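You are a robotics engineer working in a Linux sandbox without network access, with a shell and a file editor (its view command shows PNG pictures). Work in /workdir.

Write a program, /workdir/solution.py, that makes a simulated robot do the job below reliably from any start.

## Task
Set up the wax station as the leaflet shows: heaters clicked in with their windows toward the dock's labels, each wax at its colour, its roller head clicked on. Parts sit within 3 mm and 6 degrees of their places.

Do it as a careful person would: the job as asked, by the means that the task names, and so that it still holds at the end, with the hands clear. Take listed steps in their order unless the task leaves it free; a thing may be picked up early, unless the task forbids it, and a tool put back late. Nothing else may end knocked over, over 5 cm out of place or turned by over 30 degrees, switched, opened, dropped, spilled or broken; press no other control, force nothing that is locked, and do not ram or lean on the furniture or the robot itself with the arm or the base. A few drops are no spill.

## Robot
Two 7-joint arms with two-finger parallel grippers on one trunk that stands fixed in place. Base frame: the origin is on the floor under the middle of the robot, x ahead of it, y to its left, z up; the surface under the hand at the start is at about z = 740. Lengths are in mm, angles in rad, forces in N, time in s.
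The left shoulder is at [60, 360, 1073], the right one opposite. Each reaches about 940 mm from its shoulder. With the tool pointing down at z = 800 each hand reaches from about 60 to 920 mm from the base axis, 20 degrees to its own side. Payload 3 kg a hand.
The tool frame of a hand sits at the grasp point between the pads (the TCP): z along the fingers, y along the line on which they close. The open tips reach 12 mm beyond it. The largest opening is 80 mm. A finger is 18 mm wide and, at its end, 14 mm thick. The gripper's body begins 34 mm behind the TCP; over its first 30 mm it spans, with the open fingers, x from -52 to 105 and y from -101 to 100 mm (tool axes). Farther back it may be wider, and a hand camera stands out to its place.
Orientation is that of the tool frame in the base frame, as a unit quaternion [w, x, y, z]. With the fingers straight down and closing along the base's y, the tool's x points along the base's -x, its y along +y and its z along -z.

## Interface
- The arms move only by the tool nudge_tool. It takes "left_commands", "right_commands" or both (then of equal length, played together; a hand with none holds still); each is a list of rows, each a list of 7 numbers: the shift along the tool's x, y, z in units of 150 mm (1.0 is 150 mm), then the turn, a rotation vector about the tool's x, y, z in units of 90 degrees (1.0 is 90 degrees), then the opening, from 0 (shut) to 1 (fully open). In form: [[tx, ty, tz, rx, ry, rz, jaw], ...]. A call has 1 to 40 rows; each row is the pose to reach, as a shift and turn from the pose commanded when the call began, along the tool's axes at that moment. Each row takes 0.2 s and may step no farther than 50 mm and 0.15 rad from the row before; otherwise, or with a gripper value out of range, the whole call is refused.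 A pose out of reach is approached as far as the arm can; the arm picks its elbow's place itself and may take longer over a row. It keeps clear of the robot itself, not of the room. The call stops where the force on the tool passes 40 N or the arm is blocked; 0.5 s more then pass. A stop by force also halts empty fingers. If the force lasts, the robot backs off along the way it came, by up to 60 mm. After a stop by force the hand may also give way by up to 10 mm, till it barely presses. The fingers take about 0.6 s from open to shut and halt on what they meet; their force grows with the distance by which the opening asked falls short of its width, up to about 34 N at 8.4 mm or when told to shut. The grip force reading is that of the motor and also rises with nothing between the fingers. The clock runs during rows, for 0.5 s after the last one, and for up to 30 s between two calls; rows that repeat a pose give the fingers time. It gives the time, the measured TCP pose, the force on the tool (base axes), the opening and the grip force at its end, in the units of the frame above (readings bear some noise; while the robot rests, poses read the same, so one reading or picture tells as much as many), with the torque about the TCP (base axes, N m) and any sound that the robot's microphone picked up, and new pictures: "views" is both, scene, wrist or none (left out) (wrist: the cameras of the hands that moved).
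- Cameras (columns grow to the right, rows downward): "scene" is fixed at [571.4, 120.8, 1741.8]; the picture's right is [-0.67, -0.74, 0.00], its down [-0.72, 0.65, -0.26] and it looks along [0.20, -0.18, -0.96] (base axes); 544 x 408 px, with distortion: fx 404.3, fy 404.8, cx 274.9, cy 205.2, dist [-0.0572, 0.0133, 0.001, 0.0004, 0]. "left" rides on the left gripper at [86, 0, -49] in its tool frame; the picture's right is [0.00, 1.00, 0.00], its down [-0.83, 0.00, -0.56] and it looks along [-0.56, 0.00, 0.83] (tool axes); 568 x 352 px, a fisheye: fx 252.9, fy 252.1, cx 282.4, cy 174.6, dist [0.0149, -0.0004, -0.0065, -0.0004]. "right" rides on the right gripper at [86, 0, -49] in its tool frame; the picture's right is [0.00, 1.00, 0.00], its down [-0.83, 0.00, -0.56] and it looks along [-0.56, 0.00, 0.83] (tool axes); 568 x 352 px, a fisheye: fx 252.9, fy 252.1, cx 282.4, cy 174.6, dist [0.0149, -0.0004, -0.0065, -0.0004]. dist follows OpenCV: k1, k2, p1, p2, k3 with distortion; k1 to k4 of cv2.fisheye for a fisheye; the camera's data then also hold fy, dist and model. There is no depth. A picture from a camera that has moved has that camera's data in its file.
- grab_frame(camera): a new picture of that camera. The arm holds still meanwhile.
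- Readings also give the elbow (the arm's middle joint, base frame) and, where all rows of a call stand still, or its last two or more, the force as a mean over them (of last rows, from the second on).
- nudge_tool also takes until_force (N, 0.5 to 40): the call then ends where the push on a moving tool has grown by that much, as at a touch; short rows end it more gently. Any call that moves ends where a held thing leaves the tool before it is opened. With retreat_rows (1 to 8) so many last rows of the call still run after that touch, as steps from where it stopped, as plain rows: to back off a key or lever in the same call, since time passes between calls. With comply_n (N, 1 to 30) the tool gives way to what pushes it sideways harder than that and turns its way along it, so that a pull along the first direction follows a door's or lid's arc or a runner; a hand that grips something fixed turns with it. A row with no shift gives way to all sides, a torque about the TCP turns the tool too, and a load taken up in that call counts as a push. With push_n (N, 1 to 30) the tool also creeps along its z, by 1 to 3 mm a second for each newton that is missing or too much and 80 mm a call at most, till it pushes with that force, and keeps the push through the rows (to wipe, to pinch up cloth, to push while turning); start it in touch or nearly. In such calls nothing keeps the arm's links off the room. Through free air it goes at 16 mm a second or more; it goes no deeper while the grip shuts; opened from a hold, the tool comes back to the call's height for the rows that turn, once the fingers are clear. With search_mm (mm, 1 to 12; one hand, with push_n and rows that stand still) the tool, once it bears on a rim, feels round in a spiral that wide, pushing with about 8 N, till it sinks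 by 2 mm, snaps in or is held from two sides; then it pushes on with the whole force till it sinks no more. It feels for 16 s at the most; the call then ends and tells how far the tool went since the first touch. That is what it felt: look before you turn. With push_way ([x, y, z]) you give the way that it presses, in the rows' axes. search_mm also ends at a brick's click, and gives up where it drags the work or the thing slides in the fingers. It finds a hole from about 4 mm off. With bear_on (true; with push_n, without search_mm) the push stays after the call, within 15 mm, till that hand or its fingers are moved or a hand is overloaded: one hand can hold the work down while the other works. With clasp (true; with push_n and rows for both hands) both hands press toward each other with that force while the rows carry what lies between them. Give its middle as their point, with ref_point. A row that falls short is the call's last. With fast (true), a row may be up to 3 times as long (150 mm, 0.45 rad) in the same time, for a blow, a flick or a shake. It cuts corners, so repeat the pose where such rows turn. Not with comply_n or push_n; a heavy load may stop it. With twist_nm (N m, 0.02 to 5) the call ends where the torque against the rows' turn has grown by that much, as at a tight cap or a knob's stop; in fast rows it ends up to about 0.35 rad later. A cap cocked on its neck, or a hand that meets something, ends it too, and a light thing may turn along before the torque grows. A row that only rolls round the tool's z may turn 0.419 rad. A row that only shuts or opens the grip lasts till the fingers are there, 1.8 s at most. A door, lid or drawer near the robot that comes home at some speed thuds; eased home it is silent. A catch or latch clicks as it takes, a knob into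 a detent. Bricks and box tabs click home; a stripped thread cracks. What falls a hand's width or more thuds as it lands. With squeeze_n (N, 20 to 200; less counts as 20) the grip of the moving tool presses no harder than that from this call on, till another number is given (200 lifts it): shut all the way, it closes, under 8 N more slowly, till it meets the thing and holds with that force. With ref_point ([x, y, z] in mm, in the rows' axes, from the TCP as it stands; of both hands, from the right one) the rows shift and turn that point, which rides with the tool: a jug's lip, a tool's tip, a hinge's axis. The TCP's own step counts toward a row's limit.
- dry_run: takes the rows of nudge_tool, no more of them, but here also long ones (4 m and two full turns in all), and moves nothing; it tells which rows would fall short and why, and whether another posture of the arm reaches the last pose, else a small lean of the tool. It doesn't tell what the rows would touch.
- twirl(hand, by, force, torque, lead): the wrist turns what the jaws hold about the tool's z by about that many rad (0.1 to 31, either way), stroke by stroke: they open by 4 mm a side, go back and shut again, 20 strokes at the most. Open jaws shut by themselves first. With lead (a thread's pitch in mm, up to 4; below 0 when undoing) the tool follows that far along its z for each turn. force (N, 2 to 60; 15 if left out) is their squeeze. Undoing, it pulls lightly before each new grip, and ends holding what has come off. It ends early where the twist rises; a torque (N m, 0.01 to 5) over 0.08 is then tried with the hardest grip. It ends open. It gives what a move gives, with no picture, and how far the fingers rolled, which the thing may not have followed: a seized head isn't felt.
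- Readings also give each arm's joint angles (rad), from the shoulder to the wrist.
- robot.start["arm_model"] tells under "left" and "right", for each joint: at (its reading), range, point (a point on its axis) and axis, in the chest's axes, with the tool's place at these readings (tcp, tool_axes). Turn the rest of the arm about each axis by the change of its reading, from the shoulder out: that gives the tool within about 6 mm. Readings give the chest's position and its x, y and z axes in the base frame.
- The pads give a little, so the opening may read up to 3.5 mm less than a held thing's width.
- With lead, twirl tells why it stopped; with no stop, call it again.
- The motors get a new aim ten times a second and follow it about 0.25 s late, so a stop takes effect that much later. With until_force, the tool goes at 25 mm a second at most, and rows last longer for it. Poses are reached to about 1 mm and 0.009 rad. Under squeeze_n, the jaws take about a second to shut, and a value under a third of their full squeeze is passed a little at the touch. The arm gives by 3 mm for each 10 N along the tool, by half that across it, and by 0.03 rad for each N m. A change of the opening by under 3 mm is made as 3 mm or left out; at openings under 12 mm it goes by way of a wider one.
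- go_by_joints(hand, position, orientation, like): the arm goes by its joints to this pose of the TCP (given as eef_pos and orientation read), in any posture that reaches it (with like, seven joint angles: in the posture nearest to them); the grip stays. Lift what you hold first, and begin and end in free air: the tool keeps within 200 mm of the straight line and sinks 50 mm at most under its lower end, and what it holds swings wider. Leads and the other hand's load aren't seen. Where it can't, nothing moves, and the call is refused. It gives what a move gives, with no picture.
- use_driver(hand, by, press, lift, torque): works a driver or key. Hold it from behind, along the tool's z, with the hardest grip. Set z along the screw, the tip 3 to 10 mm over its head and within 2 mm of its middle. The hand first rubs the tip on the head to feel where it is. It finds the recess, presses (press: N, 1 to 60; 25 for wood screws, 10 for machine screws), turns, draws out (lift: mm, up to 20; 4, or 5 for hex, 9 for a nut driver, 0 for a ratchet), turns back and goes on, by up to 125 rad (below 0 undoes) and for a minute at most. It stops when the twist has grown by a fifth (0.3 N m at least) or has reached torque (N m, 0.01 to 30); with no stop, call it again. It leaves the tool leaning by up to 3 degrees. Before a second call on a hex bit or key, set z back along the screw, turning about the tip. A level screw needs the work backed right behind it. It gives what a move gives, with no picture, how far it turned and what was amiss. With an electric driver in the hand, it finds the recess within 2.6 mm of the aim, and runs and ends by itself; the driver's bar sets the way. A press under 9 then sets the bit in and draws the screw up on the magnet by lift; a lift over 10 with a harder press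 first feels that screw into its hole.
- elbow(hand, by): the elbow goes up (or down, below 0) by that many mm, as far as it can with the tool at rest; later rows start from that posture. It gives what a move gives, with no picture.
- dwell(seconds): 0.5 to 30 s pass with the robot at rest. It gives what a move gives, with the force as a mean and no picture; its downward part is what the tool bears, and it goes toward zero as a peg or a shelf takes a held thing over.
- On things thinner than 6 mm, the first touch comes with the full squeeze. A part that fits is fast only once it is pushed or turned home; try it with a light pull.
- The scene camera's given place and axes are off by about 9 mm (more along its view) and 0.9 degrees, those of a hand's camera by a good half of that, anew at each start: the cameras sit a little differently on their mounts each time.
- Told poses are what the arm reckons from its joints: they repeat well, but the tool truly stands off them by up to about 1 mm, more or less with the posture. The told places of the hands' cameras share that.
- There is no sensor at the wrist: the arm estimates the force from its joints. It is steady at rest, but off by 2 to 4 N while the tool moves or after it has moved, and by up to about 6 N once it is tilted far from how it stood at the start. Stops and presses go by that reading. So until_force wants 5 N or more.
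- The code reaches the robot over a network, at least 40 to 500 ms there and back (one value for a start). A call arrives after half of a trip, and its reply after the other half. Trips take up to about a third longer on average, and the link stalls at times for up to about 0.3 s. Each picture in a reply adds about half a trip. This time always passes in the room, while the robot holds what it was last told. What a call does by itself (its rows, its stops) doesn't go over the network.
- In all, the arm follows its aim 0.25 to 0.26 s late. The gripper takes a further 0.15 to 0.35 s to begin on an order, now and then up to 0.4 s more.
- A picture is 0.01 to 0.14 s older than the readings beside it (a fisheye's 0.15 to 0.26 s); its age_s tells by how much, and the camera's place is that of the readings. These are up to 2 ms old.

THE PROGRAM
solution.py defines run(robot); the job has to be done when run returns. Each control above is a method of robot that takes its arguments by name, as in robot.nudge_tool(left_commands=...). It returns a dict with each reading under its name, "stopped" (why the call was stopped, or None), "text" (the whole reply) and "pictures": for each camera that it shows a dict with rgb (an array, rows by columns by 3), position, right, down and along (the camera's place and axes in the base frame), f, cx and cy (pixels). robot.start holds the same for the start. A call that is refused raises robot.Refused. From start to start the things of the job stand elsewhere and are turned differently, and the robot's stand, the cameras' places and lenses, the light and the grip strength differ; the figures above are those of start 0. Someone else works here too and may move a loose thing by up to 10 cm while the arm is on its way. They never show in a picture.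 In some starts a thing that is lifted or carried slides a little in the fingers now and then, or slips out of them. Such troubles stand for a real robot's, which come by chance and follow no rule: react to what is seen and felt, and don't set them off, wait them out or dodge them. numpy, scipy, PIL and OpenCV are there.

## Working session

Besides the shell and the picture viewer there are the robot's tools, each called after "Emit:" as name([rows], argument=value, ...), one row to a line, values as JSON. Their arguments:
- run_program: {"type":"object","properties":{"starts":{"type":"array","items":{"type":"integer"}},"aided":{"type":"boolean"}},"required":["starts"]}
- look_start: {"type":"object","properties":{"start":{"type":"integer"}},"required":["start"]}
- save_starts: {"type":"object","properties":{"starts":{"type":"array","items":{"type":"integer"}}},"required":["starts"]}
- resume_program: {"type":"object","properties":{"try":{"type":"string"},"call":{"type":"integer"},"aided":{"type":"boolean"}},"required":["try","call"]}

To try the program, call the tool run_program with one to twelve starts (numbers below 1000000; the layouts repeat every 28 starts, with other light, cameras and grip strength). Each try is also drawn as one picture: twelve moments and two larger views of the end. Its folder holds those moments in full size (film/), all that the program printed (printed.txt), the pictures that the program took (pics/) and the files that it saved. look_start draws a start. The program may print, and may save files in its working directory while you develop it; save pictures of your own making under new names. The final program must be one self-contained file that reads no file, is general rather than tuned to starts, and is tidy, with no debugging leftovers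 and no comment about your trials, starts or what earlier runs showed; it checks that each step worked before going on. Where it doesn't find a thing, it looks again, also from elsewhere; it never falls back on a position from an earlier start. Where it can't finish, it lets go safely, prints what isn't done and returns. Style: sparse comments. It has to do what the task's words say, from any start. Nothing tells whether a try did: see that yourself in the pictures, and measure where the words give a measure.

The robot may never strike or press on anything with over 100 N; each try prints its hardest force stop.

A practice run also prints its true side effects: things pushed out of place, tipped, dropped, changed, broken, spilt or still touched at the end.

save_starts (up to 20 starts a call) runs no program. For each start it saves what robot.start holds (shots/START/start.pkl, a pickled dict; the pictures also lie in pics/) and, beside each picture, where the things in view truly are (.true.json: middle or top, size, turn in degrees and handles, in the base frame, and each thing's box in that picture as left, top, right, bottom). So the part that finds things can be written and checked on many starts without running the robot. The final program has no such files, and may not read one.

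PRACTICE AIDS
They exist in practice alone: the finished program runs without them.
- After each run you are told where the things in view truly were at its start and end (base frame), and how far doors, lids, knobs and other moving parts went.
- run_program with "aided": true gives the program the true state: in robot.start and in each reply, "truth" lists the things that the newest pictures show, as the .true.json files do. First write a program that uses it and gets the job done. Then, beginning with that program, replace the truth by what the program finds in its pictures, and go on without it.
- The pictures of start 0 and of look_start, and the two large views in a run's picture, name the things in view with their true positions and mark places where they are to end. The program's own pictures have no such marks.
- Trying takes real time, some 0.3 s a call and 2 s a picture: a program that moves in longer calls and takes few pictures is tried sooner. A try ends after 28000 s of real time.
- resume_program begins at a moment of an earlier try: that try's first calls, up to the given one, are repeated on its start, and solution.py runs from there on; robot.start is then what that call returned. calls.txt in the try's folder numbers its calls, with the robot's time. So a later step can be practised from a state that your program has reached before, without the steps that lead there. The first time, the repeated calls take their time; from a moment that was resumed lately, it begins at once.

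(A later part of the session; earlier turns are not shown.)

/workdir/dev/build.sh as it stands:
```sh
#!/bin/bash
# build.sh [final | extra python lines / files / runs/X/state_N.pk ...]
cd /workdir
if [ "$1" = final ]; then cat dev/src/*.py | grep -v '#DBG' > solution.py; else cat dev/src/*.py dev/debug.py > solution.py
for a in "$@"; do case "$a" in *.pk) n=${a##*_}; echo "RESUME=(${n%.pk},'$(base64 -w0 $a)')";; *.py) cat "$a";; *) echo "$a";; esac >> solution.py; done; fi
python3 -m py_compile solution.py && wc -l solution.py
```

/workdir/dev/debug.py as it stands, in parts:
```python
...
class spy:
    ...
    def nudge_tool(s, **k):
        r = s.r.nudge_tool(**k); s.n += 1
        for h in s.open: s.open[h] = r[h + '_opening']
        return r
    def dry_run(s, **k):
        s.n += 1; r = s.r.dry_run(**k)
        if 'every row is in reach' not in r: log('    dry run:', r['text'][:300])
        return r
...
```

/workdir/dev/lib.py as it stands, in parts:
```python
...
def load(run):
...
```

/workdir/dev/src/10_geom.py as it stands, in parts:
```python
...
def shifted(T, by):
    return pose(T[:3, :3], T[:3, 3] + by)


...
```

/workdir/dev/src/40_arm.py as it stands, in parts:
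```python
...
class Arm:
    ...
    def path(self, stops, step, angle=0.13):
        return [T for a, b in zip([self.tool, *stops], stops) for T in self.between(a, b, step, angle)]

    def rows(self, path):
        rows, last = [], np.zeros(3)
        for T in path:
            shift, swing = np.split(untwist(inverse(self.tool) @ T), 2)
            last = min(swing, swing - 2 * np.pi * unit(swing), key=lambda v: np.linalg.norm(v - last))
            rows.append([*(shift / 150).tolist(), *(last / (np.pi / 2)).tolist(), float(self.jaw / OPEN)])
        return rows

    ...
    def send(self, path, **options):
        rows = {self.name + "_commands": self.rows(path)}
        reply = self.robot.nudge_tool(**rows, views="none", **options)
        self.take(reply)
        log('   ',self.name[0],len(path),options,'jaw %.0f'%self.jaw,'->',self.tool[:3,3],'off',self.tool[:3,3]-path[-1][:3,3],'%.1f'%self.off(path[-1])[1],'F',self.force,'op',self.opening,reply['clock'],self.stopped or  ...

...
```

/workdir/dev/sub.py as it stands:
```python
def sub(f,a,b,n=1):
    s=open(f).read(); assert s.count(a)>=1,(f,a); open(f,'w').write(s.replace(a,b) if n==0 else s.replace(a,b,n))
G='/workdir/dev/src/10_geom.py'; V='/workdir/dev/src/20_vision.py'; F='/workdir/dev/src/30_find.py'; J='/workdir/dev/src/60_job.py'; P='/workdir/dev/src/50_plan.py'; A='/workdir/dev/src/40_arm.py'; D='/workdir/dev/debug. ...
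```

```bash
cd /workdir; dev/lg 017 200| grep -v '^    [lr] [0-9]* {} .*[0-9]  $'
```

```text
===== heater green
===== heater yellow
===== heater pink
===== wax yellow
  CHECKPOINT 173
plan honey wax right c1.6 az-120 t  5^ L598 -> az -90 t  5^ L644 h101 to [ 753.4 -143.9  748.1]
  before grip honey wax 0.92 moved [-0.   0.2  0. ] at [ 719.8 -223.5  806.1] yaw 60 tilt 0 | true-me [ 0.2 -0.5 -0.1] yaw -120 tilt 0
  before grip honey wax 0.91 moved [-0. -0.  0.] at [ 719.8 -223.5  806.1] yaw 60 tilt 0 | true-me [ 0.2 -0.5 -0.1] yaw -120 tilt 0
    r 9 {'until_force': 8} jaw 36 -> [ 720.2 -223.4  848.9] off [ 0.4  0.1 -0.2] 0.2 F [ 0.8 -0.9  1.1] op 36.6 292.7  
    r 3 {'squeeze_n': 200} jaw 0 -> [ 720.3 -223.5  849.1] off [ 0.1 -0.1  0.2] 0.1 F [ 0.9 -1.2  1.2] op 24.3 294.3  
  in hand honey wax 0.94 1 change [ 0.2  0.6 -0.4] [ 0.1 -0.   0.2] at [ 753.8 -143.4  821.5] yaw 90 tilt 0 | true-me [ 0.2 -0.6 -0.5] yaw -90 tilt 0
    r 5 {'until_force': 6} jaw 0 -> [ 753.6 -143.7  848.8] off [-0.4  0.   8.1] 0.3 F [ 0.8 -0.3 -1. ] op 24.3 304.7 STOP5 force
  CHECKPOINT 191
plan honey wax left c0.4 az  -0 t 40^ L684 -> az  -0 t 40^ L616 h104 SEAT
  before grip honey wax 0.86 moved [-0.4 -0.7  0. ] at [ 753.  -144.6  806.1] yaw -90 tilt 0 | true-me [-0.   0.6 -0.1] yaw -90 tilt 0
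  before grip honey wax 0.86 moved [-0.   0.2  0. ] at [ 753.  -144.4  806.1] yaw -90 tilt 0 | true-me [ 0.   0.4 -0.1] yaw -90 tilt 0
      doubt oil bottle 0.13 0.11
    l 8 {'until_force': 8} jaw 61 -> [ 753.1 -145.   852.9] off [ 0.1 -0.6  0.8] 0.3 F [ 0.7  0.3 -0.8] op 61.6 325.8  
    l 3 {'squeeze_n': 200} jaw 0 -> [ 753.1 -144.7  852.7] off [ 0.   0.3 -0.2] 0.0 F [ 0.3 -0.2 -0.9] op 49.4 327.7  
  in hand honey wax 0.80 1 change [-0.7  0.2  1. ] [ 0.2  0.7 -0.1] at [782.5 178.4 931.3] yaw -90 tilt 1 | true-me [ 0.5 -0.4  0.7] yaw -90 tilt 0
  seat seen 0.88 [0.3 0.  0. ] [ 0.   0.  -0.3]
    l 18 {'until_force': 8} jaw 0 -> [846.8 177.3 965.9] off [ 0.2 -0.1 80.4] 0.4 F [ 0.3 -0.4 -1.8] op 49.4 341.1 STOP4 force
  lowered: left 88.4 at [847.1 177.2 918.7] yaw -91 tilt 0 | true-me [-0.1 -0.2  0.3] yaw -91 tilt 0
    l 14 {'comply_n': 3, 'until_force': 33} jaw 0 -> [846.3 177.2 896.3] off [-0.5 -0.1 10.8] 0.2 F [-0.7 -1.4 15. ] op 49.4 345.6  
    l 8 {'push_n': 3, , 'comply_n': 3} jaw 0 -> [846.1 177.3 896.3] off [-0.2  0.1  0. ] 0.1 F [ 3.2 -2.4  1.6] op 49.4 348.0  
  released: left 18.8 set() at [846.5 177.1 849.1] yaw -91 tilt 0 | true-me [ 0.5 -0.1  0.9] yaw -91 tilt 0
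    l 10 {'until_force': 8} jaw 13 -> [846.7 177.2 923.5] off [ 0.   0.1 28.2] 0.1 F [ 0.1 -0.2 -0.3] op 13.1 357.5 STOP7 force
    l 8 {'push_n': 18, , 'comply_n': 3} jaw 13 -> [847.4 177.1 917.1] off [ 0.7 -0.1 -6.4] 0.9 F [-1.9 -0.4 16.1] op 13.1 359.9  
    l 8 {'push_n': 29, , 'comply_n': 3} jaw 13 -> [847.3 177.  906.2] off [ -0.1  -0.1 -10.9] 0.5 F [-2.3  1.9 28.5] op 13.1 362.4  
    l 8 {'push_n': 3, , 'comply_n': 3} jaw 13 -> [847.4 177.  906.3] off [0.1 0.  0.1] 1.2 F [ 1.3 -0.5  3. ] op 13.1 364.8  
  pressed: left 3.0 set() at [846.7 177.1 830.3] yaw -91 tilt 0 | true-me [ 0.3 -0.1  1.7] yaw -91 tilt 0
    l 9 {'until_force': 8} jaw 13 -> [847.4 176.7 906.2] off [ 0.7 -0.4 10.9] 0.4 F [-1.2 -0.5 -0.7] op 13.1 372.8 STOP9 force
    l 8 {'push_n': 18, , 'comply_n': 3} jaw 13 -> [847.3 176.7 906. ] off [-0.1  0.  -0.2] 0.9 F [-3.6  0.  17.7] op 13.1 375.2  
    l 8 {'push_n': 29, , 'comply_n': 3} jaw 13 -> [847.2 176.8 905.9] off [-0.1  0.1 -0.1] 0.5 F [-3.2  0.4 29. ] op 13.1 377.6  
    l 8 {'push_n': 3, , 'comply_n': 3} jaw 13 -> [846.6 177.3 906.2] off [-0.6  0.5  0.3] 1.2 F [-1.1 -0.2  2.9] op 13.1 380.1  
  pressed: left 2.9 set() at [846.7 177.1 830.3] yaw -91 tilt 0 | true-me [ 0.3 -0.1  1.7] yaw -91 tilt 0
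===== wax pink
  CHECKPOINT 232
plan rose wax right c0.9 az   4 t 15^ L664 -> az  -0 t 15^ L593 h86 to [ 753.4 -143.9  748.1]
  before grip rose wax 0.85 moved [ 0.9 -0.2  0. ] at [ 842.1 -190.3  806.1] yaw 94 tilt 0 | true-me [-0.1  0.3 -0.1] yaw -86 tilt 0
  before grip rose wax 0.87 moved [-0.2 -0.   0. ] at [ 841.9 -190.3  806.1] yaw 94 tilt 0 | true-me [ 0.1  0.3 -0.1] yaw -86 tilt 0
    r 12 {'until_force': 8} jaw 61 -> [ 842.2 -191.   834.2] off [ 0.3 -0.7  0.1] 0.5 F [ 0.7 -1.4  1.9] op 61.4 399.6  
    r 3 {'squeeze_n': 200} jaw 0 -> [ 842.2 -190.1  834. ] off [ 0.   0.9 -0.2] 0.2 F [ 0.6 -1.6 -0.6] op 49.4 401.9  
  in hand rose wax 0.96 1 change [-1.2  0.6 -0.7] [-0.   0.6 -0.1] at [ 752.7 -144.3  821.9] yaw 90 tilt 0 | true-me [ 0.3  0.3 -0.9] yaw -90 tilt 0
    r 5 {'until_force': 6} jaw 0 -> [ 755.  -142.8  834. ] off [0.2 0.5 8.2] 0.2 F [-0.3 -2.5  0.4] op 49.4 412.0 STOP5 force
  CHECKPOINT 250
plan rose wax left c0.4 az  -0 t 40^ L684 -> az  -0 t 40^ L638 h104 SEAT
  before grip rose wax 0.81 moved [-0.1  0.7  0. ] at [ 753.3 -143.2  806.1] yaw -90 tilt 0 | true-me [ 0.7  0.2 -0.1] yaw -90 tilt 0
  before grip rose wax 0.84 moved [ 0.3 -0.2  0. ] at [ 753.6 -143.4  806.1] yaw -91 tilt 0 | true-me [ 0.4  0.4 -0.1] yaw -90 tilt 0
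      doubt oil bottle 0.21 0.10
    l 8 {'until_force': 8} jaw 61 -> [ 753.7 -142.9  853. ] off [0.1 0.5 0.9] 0.2 F [-0.2 -0.6 -1.8] op 61.6 431.8  
    l 3 {'squeeze_n': 200} jaw 0 -> [ 754.  -143.3  852.5] off [ 0.3 -0.4 -0.5] 0.4 F [-0.4  0.6 -1.7] op 49.4 434.1  
  in hand rose wax 0.74 1 change [-0.5  0.2  0.2] [ 0.2 -0.   0.1] at [780.6 103.8 931.1] yaw -90 tilt 1 | true-me [ 0.4 -0.8 -0.1] yaw -90 tilt 1
  seat seen 0.88 [ 0.2  0.7 -0. ] [0.  0.  0.2]
    l 19 {'until_force': 8} jaw 0 -> [847.1 102.  965.1] off [ 0.1 -0.3 80.3] 0.3 F [-0.8 -1.1 -0.9] op 49.4 447.6 STOP4 force
  lowered: left 88.3 at [847.  101.9 918.6] yaw -90 tilt 0 | true-me [0.  0.1 0.4] yaw -90 tilt 0
    l 14 {'comply_n': 3, 'until_force': 33} jaw 0 -> [847.2 101.9 896.3] off [ 0.1 -0.1 11.5] 0.3 F [-1.8  1.1 13.7] op 49.4 452.1  
    l 8 {'push_n': 3, , 'comply_n': 3} jaw 0 -> [846.9 102.  896.3] off [-0.3  0.1  0. ] 0.1 F [ 2.2 -1.   0.9] op 49.4 454.6  
  released: left 19.5 set() at [846.8 101.7 849.8] yaw -90 tilt 0 | true-me [0.2 0.3 0.2] yaw -90 tilt 0
    l 10 {'until_force': 8} jaw 13 -> [846.9 101.9 923.9] off [ 0.2 -0.2 28.5] 0.1 F [ 0.1 -0.2 -0.9] op 12.8 464.0 STOP7 force
    l 8 {'push_n': 18, , 'comply_n': 3} jaw 13 -> [846.8 101.7 915.8] off [-0.1 -0.2 -8.1] 0.4 F [ 0.4 -0.1 14.2] op 13.0 466.5  
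    l 8 {'push_n': 29, , 'comply_n': 3} jaw 13 -> [846.7 101.9 906.1] off [-0.1  0.2 -9.7] 0.7 F [-1.2  1.3 28.6] op 13.0 468.9  
    l 8 {'push_n': 3, , 'comply_n': 3} jaw 13 -> [846.7 102.1 906.3] off [0.  0.2 0.2] 0.7 F [1.7 0.2 3. ] op 12.8 471.3  
  pressed: left 2.9 set() at [846.7 102.1 830.4] yaw -90 tilt 0 | true-me [ 0.3 -0.1  1.6] yaw -90 tilt 0
    l 9 {'until_force': 8} jaw 13 -> [846.8 102.3 906.3] off [ 0.1  0.2 10.9] 0.1 F [ 0.7  0.5 -1.4] op 12.8 479.3 STOP9 force
    l 8 {'push_n': 18, , 'comply_n': 3} jaw 13 -> [846.7 102.4 906. ] off [-0.1  0.1 -0.3] 1.0 F [ 0.8  1.  17.9] op 12.8 481.8  
    l 8 {'push_n': 29, , 'comply_n': 3} jaw 13 -> [846.6 102.7 905.9] off [-0.1  0.3 -0.1] 0.5 F [-1.8  2.6 29.2] op 12.8 484.2  
    l 8 {'push_n': 3, , 'comply_n': 3} jaw 13 -> [846.3 102.8 906.1] off [-0.3  0.1  0.2] 1.4 F [ 1.2 -0.7  3.9] op 12.8 486.6  
  pressed: left 2.7 set() at [846.7 102.1 830.4] yaw -90 tilt 0 | true-me [ 0.3 -0.1  1.6] yaw -90 tilt 0
===== wax green
  CHECKPOINT 292
plan aloe wax right c2.6 az-116 t 45^ L630 -> az  -0 t 45^ L685 h104 SEAT
  before grip aloe wax 0.69 moved [-0.1  0.4  0. ] at [ 654.4 -245.7  806.1] yaw 153 tilt 0 | true-me [-0.4 -0.3 -0.1] yaw -26 tilt 0
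  before grip aloe wax 0.62 moved [-0.7 -0.   0. ] at [ 653.7 -245.7  806.1] yaw 153 tilt 0 | true-me [ 0.3 -0.3 -0.1] yaw -26 tilt 0
    r 8 {'until_force': 8} jaw 61 -> [ 653.3 -245.5  852.5] off [-0.4  0.2  0.4] 0.2 F [0.6 2.2 0.5] op 61.4 504.4  
    r 3 {'squeeze_n': 200} jaw 0 -> [ 653.2 -245.6  852.8] off [-0.1 -0.1  0.3] 0.6 F [ 2.4  1.5 -1.2] op 49.4 506.2  
  in hand aloe wax 0.85 1 change [-1.7  0.4  0.1] [ 0.2  0.6 -0.6] at [781.6  26.3 930.8] yaw -90 tilt 1 | true-me [0.4 0.7 0.2] yaw 90 tilt 0
  seat seen 0.90 [ 0.2  0.1 -0. ] [ 0.  -0.  -0.2]
    r 19 {'until_force': 8} jaw 0 -> [848.3  26.9 960.5] off [ 0.5  0.1 74.9] 0.4 F [ 1.8 -1.2 -8.3] op 49.4 520.7 STOP6 force
  lowered: left 82.9 at [846.9  26.5 913.2] yaw -90 tilt 0 | true-me [1.1 0.5 1.8] yaw 90 tilt 1
    r 13 {'comply_n': 3, 'until_force': 33} jaw 0 -> [847.8  27.1 902.4] off [-0.5  0.2 16.8] 0.3 F [-2.  -3.4 11.7] op 49.4 525.1  
    r 8 {'push_n': 3, , 'comply_n': 3} jaw 0 -> [847.9  27.  902.3] off [ 0.1 -0.1 -0.1] 0.3 F [-1.3 -1.1  1.5] op 49.4 527.5  
  released: left 24.7 set() at [846.3  26.9 855. ] yaw -90 tilt 1 | true-me [0.7 0.1 1. ] yaw 90 tilt 1
    r 12 {'until_force': 8} jaw 13 -> [846.6  27.3 928.5] off [-0.1  0.9 33.2] 0.1 F [ 1.7 -1.9 -0.4] op 13.1 538.1 STOP7 force
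    r 8 {'push_n': 18, , 'comply_n': 3} jaw 13 -> [846.5  27.  913.2] off [ -0.1  -0.3 -15.3] 0.4 F [ 0.1 -1.2 10.6] op 13.3 540.5  
    r 8 {'push_n': 29, , 'comply_n': 3} jaw 13 -> [846.7  26.9 904.9] off [ 0.2 -0.1 -8.3] 0.9 F [ 1.7 -2.9 28.7] op 13.1 542.9  
    r 8 {'push_n': 3, , 'comply_n': 3} jaw 13 -> [846.   26.7 905.1] off [-0.7 -0.2  0.2] 1.0 F [ 1.  -1.7  2.8] op 13.1 545.4  
  pressed: left 1.8 set() at [846.7  26.4 830.3] yaw -90 tilt 0 | true-me [-0.7  0.6  1.7] yaw 90 tilt 0
===== head yellow
  CHECKPOINT 324
plan yellow roller head left c2.0 az   5 t 40^ L482 -> az  -0 t 40^ L615 h18 SEAT
  before grip yellow roller head 0.80 moved [-0.1 -0.7  0. ] at [641.6 111.7 762. ] yaw -85 tilt 0 | true-me [0.4 0.3 0. ] yaw -85 tilt 0
  before grip yellow roller head 0.76 moved [-0.1 -0.3  0. ] at [641.5 111.4 762. ] yaw -85 tilt 0 | true-me [0.5 0.6 0. ] yaw -85 tilt 0
    l 8 {'until_force': 8} jaw 58 -> [642.3 112.  765.7] off [0.8 0.6 0.1] 0.2 F [-0.5  0.1 -2.5] op 58.2 565.0  
    l 3 {'squeeze_n': 200} jaw 0 -> [642.2 111.9 765.8] off [-0.1 -0.1  0.1] 0.2 F [-0.4  0.  -2.4] op 45.8 567.3  
  in hand yellow roller head 0.77 1 change [ 1.4  0.3 -1.2] [ 0.1 -0.5 -0.3] at [807.  176.9 911.4] yaw -90 tilt 1 | true-me [-0.   0.1 -2.4] yaw -90 tilt 0
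  seat seen 0.51 [ 0.2 -0.7  0. ] [-0.   0.  -0.3]
    l 5 {'until_force': 8} jaw 0 -> [846.6 177.4 906.2] off [ 0.   0.6 18.7] 0.4 F [-0.9  3.2 -0.2] op 45.8 579.7 STOP3 force
  lowered: left 10.7 at [846.9 177.1 904.5] yaw -91 tilt 0 | true-me [-0.9 -0.1 -2.5] yaw -91 tilt 1
  in hand yellow roller head 0.78 1 change [ 0.1  0.2 -0. ] [-0.  -0.  -0.1] at [806.8 177.  910.1] yaw -91 tilt 0 | true-me [ 0.2  0.  -1.1] yaw -90 tilt 0
  seat seen 0.51 [-0.9 -0.6  0. ] [ 0.  -0.  -0.1]
    l 5 {'until_force': 8} jaw 0 -> [846.3 177.7 904.5] off [ 0.3 -0.2 17. ] 0.3 F [ 3.8 -1.9 -1.8] op 45.8 590.2 STOP4 force
  lowered: left 9.0 at [846.6 177.2 902.8] yaw -91 tilt 0 | true-me [-0.6 -0.2 -0.8] yaw -91 tilt 1
    l 5 {'until_force': 8} jaw 0 -> [847.1 178.  906.5] off [-0.2  0.1 19. ] 0.3 F [ 0.3  0.4 -2.3] op 45.8 594.2 STOP3 force
  lowered: left 11.0 at [847.4 177.5 904.8] yaw -91 tilt 0 | true-me [-0.4 -0.5 -2.8] yaw -91 tilt 1
    l 5 {'until_force': 8} jaw 0 -> [844.4 178.4 908.1] off [-0.3  0.5 20.6] 0.4 F [-0.1  0.1 -0.8] op 45.8 598.3 STOP3 force
  lowered: left 12.6 at [844.7 177.9 906.4] yaw -91 tilt 0 | true-me [-0.7  0.1 -2.4] yaw -91 tilt 1
    l 5 {'until_force': 8} jaw 0 -> [847.7 178.2 905.5] off [-0.8  0.3 18. ] 0.5 F [-6.2  0.6 -1.9] op 45.8 605.5 STOP3 force
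  lowered: left 10.0 at [848.  177.7 903.8] yaw -91 tilt 0 | true-me [-1.  -0.7 -1.8] yaw -91 tilt 1
    l 5 {'until_force': 8} jaw 0 -> [843.7 177.9 908.2] off [ 0.2 -0.  20.7] 0.2 F [-0.9 -1.2  0.3] op 45.8 611.7 STOP3 force
  lowered: left 12.7 at [844.  177.4 906.5] yaw -91 tilt 0 | true-me [-0.   0.6 -2.5] yaw -91 tilt 1
SETBACK the yellow roller head didn't go in
  CHECKPOINT 376
search yellow roller head 0.02 at [ 593.1 -220.5  762. ] yaw 91 tilt 0 | true-me [ 48.9 332.5   0. ] yaw -85 tilt 0
search yellow roller head 0.00 none
search yellow roller head 0.02 at [ 593.7 -217.3  762. ] yaw 93 tilt 0 | true-me [ 48.3 329.3   0. ] yaw -85 tilt 0
===== head pink
  CHECKPOINT 407
plan pink roller head left c0.5 az  -8 t 40^ L517 -> az  -1 t 40^ L634 h18 SEAT
  before grip pink roller head 0.85 moved [-0.3 -0.1  0. ] at [641.3  22.2 762. ] yaw -98 tilt 0 | true-me [ 0.7 -0.2  0. ] yaw -98 tilt 0
  before grip pink roller head 0.89 moved [ 0.1 -0.1  0. ] at [641.4  22.1 762. ] yaw -98 tilt 0 | true-me [ 0.6 -0.1  0. ] yaw -98 tilt 0
    l 8 {'until_force': 8} jaw 58 -> [641.5  21.3 765.8] off [ 0.1 -0.8  0.2] 0.3 F [-0.2  0.  -2. ] op 57.8 679.9  
    l 3 {'squeeze_n': 200} jaw 0 -> [641.5  21.4 765.5] off [ 0.   0.1 -0.3] 0.5 F [ 0.3  0.5 -2.3] op 45.8 681.7  
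  in hand pink roller head 0.86 1 change [ 1.   0.5 -0.2] [ 0.  -0.4  0. ] at [804.8 102.6 910.4] yaw -91 tilt 1 | true-me [ 0.2 -0.6 -1.4] yaw -91 tilt 0
  seat seen 0.78 [0.4 1.4 0. ] [0.  0.  0.9]
    l 5 {'until_force': 8} jaw 0 -> [846.  103.1 904.7] off [ 0.2  0.5 16. ] 0.2 F [-0.4 -0.3 -3.1] op 45.8 695.4 STOP4 force
  lowered: left 8.0 at [846.6 102.6 901.9] yaw -90 tilt 0 | true-me [-0.6 -0.6 -0.9] yaw -90 tilt 0
  in hand pink roller head 0.84 1 change [ 0.1  0.  -0.1] [ 0.1  0.  -0. ] at [806.4 102.2 911. ] yaw -90 tilt 0 | true-me [ 0.6 -0.2 -1. ] yaw -90 tilt 0
  seat seen 0.75 [ 0.4 -0.2  0. ] [ 0.   0.  -0.1]
    l 5 {'until_force': 8} jaw 0 -> [845.8 103.1 905.2] off [ 0.3  0.8 16.6] 0.3 F [ 0.6  1.5 -3.1] op 45.8 705.1 STOP4 force
  lowered: left 8.6 at [846.5 102.6 902.5] yaw -90 tilt 0 | true-me [-0.5 -0.6 -0.5] yaw -90 tilt 1
    l 5 {'until_force': 8} jaw 0 -> [846.8 102.3 905.3] off [-0.   0.  16.7] 0.1 F [ 0.  -0.3 -1.9] op 45.8 712.4 STOP4 force
  lowered: left 8.7 at [847.5 101.8 902.6] yaw -90 tilt 0 | true-me [-1.5  0.2 -0.6] yaw -90 tilt 1
    l 4 {'until_force': 8} jaw 0 -> [845.6 102.3 905.5] off [ 1.4  0.1 16.9] 0.5 F [ 2.6 -0.3 -3.4] op 45.8 717.5 STOP3 force
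  lowered: left 8.9 at [846.3 101.8 902.8] yaw -90 tilt 0 | true-me [-0.3  0.2 -0.8] yaw -90 tilt 1
    l 5 {'until_force': 8} jaw 0 -> [847.6 101.9 908. ] off [-0.4 -0.4 19.4] 0.2 F [ 0.   0.4 -3.4] op 45.8 721.5 STOP3 force
  lowered: left 11.4 at [848.3 101.4 905.3] yaw -90 tilt 0 | true-me [-0.3  0.6 -1.3] yaw -90 tilt 0
    l 5 {'until_force': 8} jaw 0 -> [842.8 102.7 908.3] off [-0.2  0.5 19.7] 0.3 F [-1.  -0.8 -1.3] op 45.8 726.5 STOP3 force
  lowered: left 11.7 at [843.5 102.2 905.6] yaw -90 tilt 0 | true-me [-0.5 -0.2 -1.6] yaw -90 tilt 1
SETBACK the pink roller head didn't go in
  CHECKPOINT 459
search pink roller head 0.24 at [ 866.  -367.1  754. ] yaw 0 tilt 0 | true-me [-224.   389.1    8. ] yaw -98 tilt 0
search pink roller head 0.00 none
search pink roller head 0.00 none
===== head green
  CHECKPOINT 490
plan green roller head left c0.0 az  -0 t 40^ L452 -> az   0 t 40^ L665 h18 SEAT
  before grip green roller head 0.86 moved [-0.5 -0.1  0. ] at [641.3 202.2 762. ] yaw -90 tilt 0 | true-me [ 0.7 -0.2  0. ] yaw -90 tilt 0
  before grip green roller head 0.90 moved [-0.  -0.2  0. ] at [641.3 202.1 762. ] yaw -90 tilt 0 | true-me [ 0.7 -0.1  0. ] yaw -90 tilt 0
    l 8 {'until_force': 8} jaw 58 -> [641.7 202.4 765.8] off [0.4 0.3 0.2] 0.3 F [-0.6 -0.1 -1.6] op 57.8 792.6  
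    l 3 {'squeeze_n': 200} jaw 0 -> [641.7 201.9 765.7] off [ 0.  -0.5 -0.1] 0.4 F [ 0.5 -0.2 -2.2] op 45.8 794.4  
  in hand green roller head 0.93 1 change [ 0.3  0.5 -0.4] [ 0.1  0.4 -0.1] at [806.6  26.  910.5] yaw -90 tilt 1 | true-me [ 0.4 -0.  -0.5] yaw -90 tilt 1
  seat seen 0.67 [-0.7 -0.5  0. ] [-0.  -0.  -0.1]
    l 4 {'until_force': 8} jaw 0 -> [846.5  27.9 905. ] off [ 0.5  0.4 16.1] 0.2 F [-1.6  0.  -2.7] op 45.8 806.1 STOP4 force
  lowered: left 8.1 at [846.5  27.4 901.9] yaw -90 tilt 0 | true-me [-0.5 -0.4 -0.9] yaw -90 tilt 0
  in hand green roller head 0.89 1 change [-0.1  0.   0. ] [ 0.1  0.3 -0.1] at [805.6  26.9 910.1] yaw -90 tilt 0 | true-me [ 0.4  0.1 -1.1] yaw -90 tilt 0
  seat seen 0.70 [-0.1 -0.   0. ] [-0.   0.  -0.2]
    l 5 {'until_force': 8} jaw 0 -> [846.5  27.7 905.2] off [ 0.5  0.1 16.2] 0.2 F [-1.5 -0.4 -2.9] op 45.8 813.7 STOP4 force
  lowered: left 8.2 at [846.4  27.2 902. ] yaw -90 tilt 0 | true-me [-0.4 -0.2 -1. ] yaw -90 tilt 0
    l 5 {'until_force': 8} jaw 0 -> [847.2  28.  905.3] off [-0.1  0.4 16.3] 0.2 F [ 0.1  0.7 -2.1] op 45.8 818.9 STOP4 force
  lowered: left 8.3 at [847.1  27.4 902.1] yaw -90 tilt 0 | true-me [-0.1 -0.4 -1.1] yaw -90 tilt 0
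    l 4 {'until_force': 8} jaw 0 -> [845.   27.3 907.8] off [ 0.3 -0.3 18.8] 0.4 F [-1.  -0.4 -1.4] op 45.8 824.1 STOP3 force
  lowered: left 10.8 at [844.9  26.8 904.6] yaw -90 tilt 0 | true-me [ 0.1  0.2 -0.6] yaw -90 tilt 0
    l 5 {'until_force': 8} jaw 0 -> [847.8  27.2 905.7] off [-0.7 -0.4 16.7] 0.4 F [ 0.1  0.2 -1.2] op 45.8 828.2 STOP4 force
  lowered: left 8.7 at [847.7  26.6 902.5] yaw -90 tilt 0 | true-me [ 0.3  0.4 -0.5] yaw -90 tilt 0
    l 5 {'until_force': 8} jaw 0 -> [843.7  27.2 908. ] off [ 0.2 -0.4 19. ] 0.2 F [ 0.8  0.6 -1.8] op 45.8 832.5 STOP4 force
  lowered: left 11.0 at [843.6  26.7 904.8] yaw -90 tilt 0 | true-me [-0.6  0.3 -0.8] yaw -91 tilt 0
SETBACK the green roller head didn't go in
    l 3 {} jaw 58 -> [843.4  27.1 913.2] off [0.1 0.  0.3] 0.0 F [ 1.1  1.6 -2.8] op 57.8 835.9  thud
  CHECKPOINT 535
search green roller head 0.70 at [725.8  67.1 757.1] yaw -71 tilt 109 | true-me [ 0.2 -0.1  0.9] yaw -71 tilt 108
===== cover yellow
  CHECKPOINT 545
plan cover left c0.9 az  88 t 40^ L665 -> az  -0 t 40^ L612 h47 SEAT
  before grip cover 0.77 moved [ 0.1 -0.7  0. ] at [705.7 118.5 772.1] yaw -2 tilt 0 | true-me [ 0.3  0.5 -0.1] yaw 178 tilt 0
  before grip cover 0.85 moved [0.1 0.3 0. ] at [705.8 118.9 772.1] yaw -2 tilt 0 | true-me [ 0.2  0.1 -0.1] yaw 178 tilt 0
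      doubt green roller head 0.29 0.31
    l 6 {'until_force': 8} jaw 68 -> [705.7 119.1 794.5] off [-0.1  0.2 -0.6] 0.3 F [ 0.2  1.2 -0.3] op 67.8 874.0  
    l 3 {'squeeze_n': 20} jaw 0 -> [705.7 118.9 794.7] off [ 0.  -0.2  0.2] 0.0 F [ 0.5  1.1 -0.5] op 55.8 876.2  
  in hand cover 0.82 1 change [ 0.7  0.3 -0.2] [ 0.2 -0.8 -0.3] at [801.6 177.9 941.2] yaw -90 tilt 1 | true-me [ 0.4  0.1 -1.2] yaw 90 tilt 0
  seat seen 0.53 [-0.  -0.5 -0. ] [-0.  -0.  -0.1]
    l 1 {} jaw 0 -> [846.  178.2 958.4] off [ 0.2  0.5 -0.3] 0.5 F [ 0.1  1.2 -1.9] op 55.8 887.4  thud
    l 11 {'until_force': 8} jaw 0 -> [846.  177.9 913.7] off [0.2 0.2 9. ] 0.2 F [-0.7  1.5 -1. ] op 55.8 891.6 STOP11 force
  lowered: left 1.0 at [846.4 177.5 891.3] yaw -90 tilt 0 | true-me [ 0.6 -0.5 -1.3] yaw 90 tilt 1
  released: left 1.0 set() at [846.4 177.5 891.3] yaw -90 tilt 0 | true-me [ 0.6 -0.5 -1.3] yaw 90 tilt 1
===== cover pink
  CHECKPOINT 567
plan cover left c0.0 az   4 t 40^ L518 -> az  -0 t 40^ L633 h47 SEAT
  before grip cover 0.71 moved [0.3 0.5 0. ] at [722.2 182.8 772.1] yaw -85 tilt 0 | true-me [-0.2 -0.8 -0.1] yaw -86 tilt 0
  before grip cover 0.88 moved [-0.6 -0.4  0. ] at [721.5 182.3 772.1] yaw -86 tilt 0 | true-me [ 0.5 -0.3 -0.1] yaw -86 tilt 0
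    l 6 {'until_force': 8} jaw 68 -> [721.4 182.1 794.9] off [-0.1 -0.2 -0.2] 0.3 F [-0.8  0.9 -1.9] op 67.8 905.5  
    l 3 {'squeeze_n': 20} jaw 0 -> [721.3 182.  795.1] off [-0.1 -0.1  0.2] 0.0 F [-0.7  1.  -1.8] op 55.7 907.8  
  in hand cover 0.88 1 change [0.3 0.4 0.2] [ 0.   0.1 -0.3] at [801.3 102.4 940.6] yaw -90 tilt 0 | true-me [-0.3 -0.4 -0.6] yaw -90 tilt 0
  seat seen 0.63 [0.5 0.8 0. ] [-0.   0.   0.8]
    l 11 {'until_force': 8} jaw 0 -> [846.  101.6 917.7] off [ 0.1 -0.7 12.3] 0.3 F [ 0.4  1.6 -2.3] op 55.7 923.4 STOP11 force
  lowered: left 4.3 at [846.4 101.3 894.7] yaw -90 tilt 0 | true-me [-0.4 -0.3 -0.7] yaw -90 tilt 0
    l 8 {'push_n': 18, , 'comply_n': 3} jaw 0 -> [846.  102.4 913.3] off [ 0.   0.8 -4.4] 0.6 F [-3.9  2.4 14.3] op 55.8 926.4  
    l 8 {'push_n': 3, , 'comply_n': 3} jaw 0 -> [846.3 102.4 913.3] off [0.3 0.  0. ] 0.3 F [-1.7  0.6  3.1] op 55.8 928.8  
  released: left -0.1 set() at [846.8 102.  890.3] yaw -90 tilt 0 | true-me [ 0.2  0.  -0.3] yaw -90 tilt 1
===== cover green
  CHECKPOINT 593
plan cover right c2.2 az -17 t  5^ L683 -> az -40 t  5^ L604 h38 to [643.6  10.2 748.1]
  before grip cover 0.84 moved [-0.2 -0.2  0. ] at [752.5  -5.2 772.1] yaw 74 tilt 0 | true-me [ 0.5  0.2 -0.1] yaw -106 tilt 0
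  before grip cover 0.66 moved [-0.3 -0.6  0. ] at [752.2  -5.8 772.1] yaw 74 tilt 0 | true-me [ 0.8  0.8 -0.1] yaw -106 tilt 0
      doubt green roller head -0.07 0.28
    r 8 {'until_force': 8} jaw 68 -> [752.9  -5.8 786.4] off [ 0.7 -0.   0.3] 0.3 F [ 0.8 -1.1  1.8] op 68.2 953.9  
    r 3 {'squeeze_n': 20} jaw 0 -> [753.   -6.  786.2] off [ 0.1 -0.2 -0.2] 0.0 F [ 1.1 -1.1  1.1] op 55.8 956.4  
  in hand cover 0.93 1 change [-1.3  0.6 -0.6] [-0.4  1.7  0.2] at [641.8   9.7 787.2] yaw 50 tilt 2 | true-me [ 1.2  0.3 -1.2] yaw -131 tilt 1
    r 5 {'until_force': 6} jaw 0 -> [645.5   9.3 786.3] off [ 0.5 -0.5  8.7] 0.4 F [ 1.  -1.9  2.3] op 55.8 967.1 STOP5 force
  CHECKPOINT 612
plan cover left c0.0 az -40 t 40^ L512 -> az   0 t 40^ L664 h47 SEAT
  before grip cover 0.73 moved [ 1.3 -0.3  0. ] at [644.9   9.9 772.1] yaw -129 tilt 0 | true-me [-0.9  0.1 -0.1] yaw -130 tilt 0
  before grip cover 0.89 moved [-0.7  0.8  0. ] at [644.2  10.7 772.1] yaw -130 tilt 0 | true-me [-0.2 -0.7 -0.1] yaw -130 tilt 0
    l 6 {'until_force': 8} jaw 68 -> [644.7  10.8 794.9] off [ 0.5  0.1 -0.2] 0.3 F [ 1.1 -0.6 -2.1] op 67.8 987.8  
    l 3 {'squeeze_n': 20} jaw 0 -> [644.7  10.9 794.8] off [ 0.   0.1 -0.1] 0.0 F [ 0.9 -0.5 -2.2] op 55.8 990.0  
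  in hand cover 0.95 1 change [ 0.3  0.4 -0.5] [-0.2  0.5 -0.1] at [802.2  26.  940.5] yaw -90 tilt 1 | true-me [-0.2  0.  -0.5] yaw -90 tilt 0
  seat seen 0.71 [-0.2 -0.5  0. ] [-0.  -0.  -0.4]
    l 11 {'until_force': 8} jaw 0 -> [847.   27.6 913.3] off [0.4 0.4 8.5] 0.2 F [ 0.4  0.6 -0.6] op 55.8 1003.0 STOP11 force
  lowered: left 0.5 at [846.9  27.2 890.9] yaw -90 tilt 0 | true-me [ 0.1 -0.2  0.1] yaw -90 tilt 1
  released: left 0.5 set() at [846.9  27.2 890.9] yaw -90 tilt 0 | true-me [ 0.1 -0.2  0.1] yaw -90 tilt 1
===== bottle blue
  CHECKPOINT 633
plan oil bottle right c3.5 az -48 t 40^ L549 -> az  30 t 40^ L660 h80 SEAT
  before grip oil bottle 0.55 moved [-0.  -0.8  0. ] at [656.7 -88.8 804.1] yaw -138 tilt 0 | true-me [ 0.3  0.8 -0.1] yaw -90 tilt 0
  before grip oil bottle 0.60 moved [ 0.4 -0.2  0. ] at [657.1 -89.  804.1] yaw -137 tilt 0 | true-me [-0.1  1.  -0.1] yaw -90 tilt 0
    r 12 {'until_force': 8} jaw 46 -> [656.7 -88.9 828.4] off [-0.4  0.1  0.3] 0.3 F [1.2 0.5 1.1] op 47.8 1023.9  
    r 3 {'squeeze_n': 200} jaw 0 -> [656.5 -88.9 828.5] off [-0.2  0.   0.1] 0.4 F [ 0.2 -0.5  1.9] op 31.7 1025.7  
SETBACK the right arm fell short by 81 mm
  CHECKPOINT 651
search oil bottle 0.70 at [708.5 -86.3 765.8] yaw -57 tilt 93 | true-me [ 0.5  0.3 -0.8] yaw -57 tilt 90
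plan oil bottle left c4.1 az  33 t 48^ L672 -> az  20 t 45v L637 h82 to [731.5 -55.9 748.1]
  before grip oil bottle 0.88 moved [-0.8 -0.1  0. ] at [707.8 -86.2 764. ] yaw -151 tilt 95 | true-me [1.2 0.2 1. ] yaw -57 tilt 90
  before grip oil bottle 0.75 moved [ 0.4  0.2 -1.6] at [708.  -86.  764.1] yaw 171 tilt 93 | true-me [1.  0.  0.9] yaw -57 tilt 90
    l 10 {'until_force': 8} jaw 46 -> [ 685.9 -100.1  763.7] off [-0.3  0.1  0.6] 0.4 F [ 0.6 -0.8  1.2] op 46.1 1069.7  
    l 3 {'squeeze_n': 200} jaw 0 -> [686.  -99.8 763.4] off [ 0.1  0.3 -0.3] 0.3 F [-0.5  1.6  1.7] op 31.7 1071.5  
  in hand oil bottle 0.52 7 change [-0.8  0.6  1.1] [-0.4 -1.2  0.4] at [732.5 -53.9 818.7] yaw -160 tilt 1 | true-me [-1.5 -2.1 -1.7] yaw 152 tilt 2
    l 5 {'until_force': 6} jaw 0 -> [731.5 -56.9 831.9] off [1.2 0.1 9.6] 0.3 F [0.5 1.1 0.2] op 31.7 1087.4 STOP5 force
  CHECKPOINT 678
plan oil bottle right c3.5 az -55 t 40^ L642 -> az  30 t 40^ L660 h80 SEAT
  before grip oil bottle 0.55 moved [ 0.9 -1.7  0. ] at [732.4 -57.6 804.1] yaw -146 tilt 0 | true-me [ 0.6  0.6 -0.1] yaw 152 tilt 0
  before grip oil bottle 0.64 moved [-0.2 -0.5  0. ] at [732.2 -58.1 804.1] yaw -146 tilt 0 | true-me [ 0.8  1.1 -0.1] yaw 152 tilt 0
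    r 12 {'until_force': 8} jaw 46 -> [732.4 -58.8 828.2] off [ 0.2 -0.7  0.1] 0.3 F [1.5 0.1 0.2] op 46.7 1108.2  
    r 3 {'squeeze_n': 200} jaw 0 -> [732.3 -58.7 828.4] off [-0.1  0.1  0.2] 0.0 F [ 1.2  0.1 -0.5] op 31.7 1110.6  
SETBACK the right arm fell short by 81 mm
    r 3 {} jaw 44 -> [781.5 -37.7 952.7] off [ 0.1 -0.2 -0.1] 0.0 F [ 0.2 -2.4  0.9] op 43.7 1124.2  thud
  CHECKPOINT 696
search oil bottle 0.70 at [700.9 -69.3 766. ] yaw -72 tilt 93 | true-me [ 0.1  1.3 -1. ] yaw -72 tilt 90
plan oil bottle left c5.3 az  19 t 38^ L626 -> az  20 t 55v L632 h82 to [731.5 -55.9 748.1]
  before grip oil bottle 0.87 moved [-0.6  0.6  1.3] at [700.4 -68.3 765.4] yaw -159 tilt 95 | true-me [ 0.6  0.3 -0.4] yaw -72 tilt 90
  before grip oil bottle 0.74 moved [-0.   0.2 -1.7] at [700.3 -68.5 765.5] yaw 169 tilt 93 | true-me [ 0.7  0.5 -0.5] yaw -72 tilt 90
    l 10 {'until_force': 8} jaw 46 -> [675.7 -75.6 763.9] off [ 0.   1.1 -0.5] 0.2 F [ 0.6  0.6 -1.9] op 46.6 1153.7  
    l 3 {'squeeze_n': 200} jaw 0 -> [675.7 -75.3 763.9] off [0.  0.3 0. ] 0.2 F [ 0.8 -1.1 -1.8] op 31.7 1155.5  
  in hand oil bottle 0.52 7 change [-0.7  0.6 -1.1] [-0.6 -3.9  0.9] at [732.5 -55.  819.9] yaw -160 tilt 4 | true-me [-0.5 -1.  -1.9] yaw 46 tilt 3
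    l 5 {'until_force': 6} jaw 0 -> [731.8 -55.8 830.6] off [-0.2  0.6  9.7] 0.2 F [ 0.2  1.  -0.2] op 31.7 1172.7 STOP5 force
  CHECKPOINT 724
plan oil bottle right c3.5 az -55 t 40^ L642 -> az  30 t 40^ L660 h80 SEAT
  before grip oil bottle 0.56 moved [-1.7 -2.   0. ] at [729.8 -57.9 804.1] yaw -143 tilt 0 | true-me [ 0.2  0.9 -0.1] yaw 46 tilt 0
  before grip oil bottle 0.63 moved [-0.1  0.1  0. ] at [729.8 -57.8 804.1] yaw -145 tilt 0 | true-me [ 0.2  0.8 -0.1] yaw 46 tilt 0
    r 12 {'until_force': 8} jaw 46 -> [730.3 -57.4 828.2] off [0.5 0.4 0.1] 0.1 F [-0.3  0.1  0.4] op 46.7 1194.6  
    r 3 {'squeeze_n': 200} jaw 0 -> [730.2 -57.5 828.3] off [-0.1 -0.1  0.1] 0.1 F [0.  0.2 0.5] op 31.7 1196.5  
SETBACK the right arm fell short by 82 mm
  CHECKPOINT 742
search oil bottle 0.72 at [683.1 -35.3 766.5] yaw -66 tilt 94 | true-me [-0.1  1.3 -1.5] yaw -66 tilt 90
```

```bash
cd /workdir; dev/lg 017 200| grep -B8 'SETBACK the right arm fell' | head -10; python3 - <<'E'
import pickle
s=pickle.load(open('/workdir/shots/0/start.pkl','rb'))
for side in ('left','right'):
    m=s['arm_model'][side]
    print(side,type(m))
    print(m)
E
```

```text
    r 12 {'until_force': 8} jaw 46 -> [656.7 -88.9 828.4] off [-0.4  0.1  0.3] 0.3 F [1.2 0.5 1.1] op 47.8 1023.9  
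    r 3 {'squeeze_n': 200} jaw 0 -> [656.5 -88.9 828.5] off [-0.2  0.   0.1] 0.4 F [ 0.2 -0.5  1.9] op 31.7 1025.7  
    r 7 {} jaw 0 -> [656.3 -88.6 878.5] off [-0.2  0.3  0. ] 0.2 F [ 1.1 -0.9 -2.2] op 31.7 1028.1  
    r 19 {} jaw 0 -> [ 778.9  -43.6 1011.6] off [-3.  -0.1  0.7] 2.3 F [-0.6 -3.1 -1.1] op 31.7 1032.7  
    r 7 {} jaw 0 -> [779.2 -42.  992.7] off [ -2.7   1.5 120.6] 3.0 F [-0.2 -2.6  0.7] op 31.7 1034.0  
    r 7 {} jaw 0 -> [780.5 -41.5 976.4] off [ -1.4   2.  104.3] 3.2 F [ 0.5 -3.3 -0.9] op 31.7 1035.2  
    r 6 {} jaw 0 -> [780.7 -39.7 960.7] off [-1.2  3.8 88.6] 3.9 F [-0.8 -1.7 -0.4] op 31.7 1036.4  
    r 5 {} jaw 0 -> [781.  -38.2 952.5] off [-0.9  5.3 80.4] 4.2 F [-0.5 -3.8  0. ] op 31.7 1037.5  
SETBACK the right arm fell short by 81 mm
--
left <class 'dict'>
{'at': [0.29217, -0.04067, 0.08029, 2.12616, 0.00401, 1.0554, 0.37018], 'range': [[-2.86234, 2.86234], [-1.72788, 1.72788], [-2.86234, 2.86234], [0.10472, 3.03687], [-2.86234, 2.86234], [-0.57596, 3.12414], [-3.64774, 2.07694]], 'point': [[60.0, 360.0, 0.0], [60.0, 360.0, 0.0], [47.7, 363.7, 315.7], [124.5, 333.7, 319.1], [473.8, 197.7, 201.8], [473.8, 197.7, 201.8], [555.9, 165.8, 94.8]], 'axis': [[0.0, 0.0, -1.0], [0.288, 0.9576, 0.0], [0.0389, -0.0117, -0.9992], [0.3638, 0.9315, 0.0033], [-0.8113, 0.3151, 0.4924], [0.3619, 0.9322, -0.0003], [-0.0003, 0.0004, 1.0]], 'slides': [False, False, False, False, False, False, False], 'tcp': [555.9, 165.8, -5.2], 'tool_axes': [[-1.0, 0.0002, -0.0003], [0.0002, 1.0, -0.0004], [0.0003, -0.0004, -1.0]]}
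right <class 'dict'>
{'at': [0.09774, 0.12549, 0.04136, 1.97519, -0.00611, 1.04126, 0.14155], 'range': [[-2.86234, 2.86234], [-1.72788, 1.72788], [-2.86234, 2.86234], [0.10472, 3.03687], [-2.86234, 2.86234], [-0.57596, 3.12414], [-3.64774, 2.07694]], 'point': [[60.0, -360.0, 0.0], [60.0, -360.0, 0.0], [99.3, -356.1, 313.5], [180.4, -344.8, 303.2], [549.8, -292.6, 180.4], [549.8, -292.6, 180.4], [636.9, -280.2, 73.4]], 'axis': [[0.0, 0.0, 1.0], [-0.0975, 0.9952, 0.0], [0.1245, 0.0122, 0.9921], [-0.1382, 0.9904, 0.0052], [0.8543, 0.1219, -0.5052], [-0.1412, 0.99, 0.0], [-0.0002, -0.0001, -1.0]], 'slides': [False, False, False, False, False, False, False], 'tcp': [636.9, -280.2, -26.6], 'tool_axes': [[-1.0, -0.0002, 0.0002], [-0.0002, 1.0, -0.0001], [-0.0002, -0.0001, -1.0]]}
```

```bash
cd /workdir; grep -n ' 10[23][0-9]\.[0-9] s' runs/017_start1/calls.txt | head -20 | tr '\n' ';'; python3 - <<'E'
exec(open('dev/sub.py').read())
sub(A,"'op',self.opening,reply['clock']","'op',self.opening,'q',np.array(reply[self.name+'_joint angles']),reply['clock']")
E
cat > dev/x2.py <<'E'
def run(robot):
    print(robot.start['text'][:700])
    robot=spy(robot); arm=Arm(robot,'right'); arm.jaw=0
    T=shifted(arm.tool,-Z*100)
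    print(robot.dry_run(right_commands=arm.rows(arm.path([T],25)))['text'])
    r=robot.nudge_tool(right_commands=arm.rows(arm.path([T],25)),views='scene'); print(r['text'][:900])
E
dev/build.sh dev/x2.py
```

```text
640:640 1020.6 s nudge_tool;641:641 1023.9 s nudge_tool;642:642 1025.7 s nudge_tool;643:643 1028.1 s nudge_tool;644:644 1032.7 s nudge_tool;645:645 1034.0 s nudge_tool;646:646 1035.2 s nudge_tool;647:647 1036.4 s nudge_tool;648:648 1037.5 s nudge_tool;649:649 1039.3 s nudge_tool;1529 solution.py
```

Emit:
resume_program(try="017_start1", call=644)

```text
start 1: the program ran to its end; ended at 1035 s after 2 calls; force stops 0; side effects: wx oil is still touched; picture: runs/018_start1/film.png
truly, at the start (base frame, mm): wax heater dock middle [842.0, 72.0, 766.0], turned -90.0 degrees; honey wax cartridge middle [720.0, -224.0, 806.0], turned -120.0 degrees; clear roller cover middle [722.0, 182.0, 772.0], turned -86.0 degrees; rose wax cartridge middle [842.0, -190.0, 806.0], turned -86.0 degrees; clear roller cover middle [706.0, 119.0, 772.0], turned 178.0 degrees; aloe wax cartridge middle [654.0, -246.0, 806.0], turned -26.0 degrees; clear roller cover middle [753.0, -5.0, 772.0], turned -106.0 degrees; after wax oil bottle middle [657.0, -88.0, 804.0], turned -90.0 degrees; roll-on heater middle [662.0, 327.0, 798.0], turned -82.0 degrees; yellow roller head middle [642.0, 112.0, 762.0], turned -85.0 degrees; roll-on heater middle [752.0, 315.0, 798.0], turned -95.0 degrees; pink roller head middle [642.0, 22.0, 762.0], turned -98.0 degrees; roll-on heater middle [842.0, 327.0, 798.0], turned -87.0 degrees; green roller head middle [642.0, 202.0, 762.0], turned -90.0 degrees; wax station board middle [757.0, 72.0, 744.0], turned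 -90.0 degrees; scrap tray middle [885.0, -325.0, 752.0], turned -90.0 degrees
truly, at the end (base frame, mm): wax heater dock middle [842.0, 72.0, 766.0], turned -90.0 degrees; honey wax cartridge middle [847.0, 177.0, 832.0], turned -90.0 degrees; clear roller cover middle [847.0, 103.0, 890.0], turned -90.0 degrees; rose wax cartridge middle [846.0, 102.0, 832.0], turned -90.0 degrees; clear roller cover middle [847.0, 178.0, 890.0], turned 89.0 degrees; aloe wax cartridge middle [847.0, 27.0, 832.0], turned 90.0 degrees; clear roller cover middle [847.0, 27.0, 890.0], turned -90.0 degrees; after wax oil bottle middle [779.0, -43.0, 958.0], turned -15.0 degrees; roll-on heater middle [847.0, 27.0, 816.0], turned -90.0 degrees; yellow roller head middle [982.0, 126.0, 763.0], turned -136.0 degrees; roll-on heater middle [847.0, 177.0, 816.0], turned -90.0 degrees; pink roller head middle [847.0, 103.0, 898.0], turned -89.0 degrees; roll-on heater middle [847.0, 102.0, 816.0], turned -90.0 degrees; green roller head middle [726.0, 67.0, 758.0], turned -71.0 degrees; wax station board middle [757.0, 72.0, 744.0], turned -90.0 degrees; scrap tray middle [885.0, -325.0, 752.0], turned -90.0 degrees
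clock: 1032.7
left_eef_pos: [450.2, 439.7, 1078.6]
left_orientation: [-0.001, 0.866, 0.5, 0.002]
left_contact_force: [1.1, -0.5, -2.6]
left_moment: [0.23, 0.06, -0.26]
left_opening: 60.8
left_finger_force: 0.1
left_joint angles: [0.244, -0.508, -0.408, 2.519, -0.22, 1.103, -2.112]
left_elbow: [-17.1, 413.0, 1386.0]
right_eef_pos: [778.8, -43.4, 1011.7]
right_orientation: [-0.081, 0.915, 0.228, 0.324]
right_contact_force: [-0.6, -3.1, -1.1]
right_moment: [0.16, -0.07, 0.08]
right_opening: 31.7
right_finger_force: 44.3
right_joint angles: [-2.452, -0.586, 2.855, 1.663, 0.592, 0.267, -3.648]
right_elbow: [261.1, -225.0, 1291.9]
right hand out of reach, approached as far as the arm can: row 19 (
right hand would fall short: row 2, 3, 4, 5 (row 2: joint 3, 7 at its end (1 is at the shoulder); short by 11.0 mm and 0.017 rad; another posture of the arm reaches the last pose)
clock: 1034.3
left_eef_pos: [450.2, 439.7, 1078.7]
left_orientation: [-0.001, 0.866, 0.5, 0.002]
left_contact_force: [0.4, -0.5, -2.2]
left_moment: [0.19, 0.07, -0.24]
left_opening: 60.8
left_finger_force: 0.1
left_joint angles: [0.244, -0.508, -0.408, 2.519, -0.22, 1.103, -2.112]
left_elbow: [-17.1, 413.0, 1386.0]
right_eef_pos: [779.3, -42.2, 982.3]
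right_orientation: [-0.072, 0.918, 0.222, 0.321]
right_contact_force: [-1.2, -3.3, 0.5]
right_moment: [0.25, -0.17, 0.08]
right_opening: 31.7
right_finger_force: 44.3
right_joint angles: [-2.445, -0.637, 2.857, 1.66, 0.604, 0.227, -3.641]
right_elbow: [267.9, -216.9, 1280.0]
right hand out of reach, approached as far as the arm can: row 2 (row 2: joint 3, 7 at its end (1 is at the shoulder); short by 11.0 mm and 0.017 rad)
right joints allow a turn about the tool's z of: [5.934, 0.0]
chest position: [0.0, -0.3, 1073.1]
chest axes: [[1.0, 0.
```

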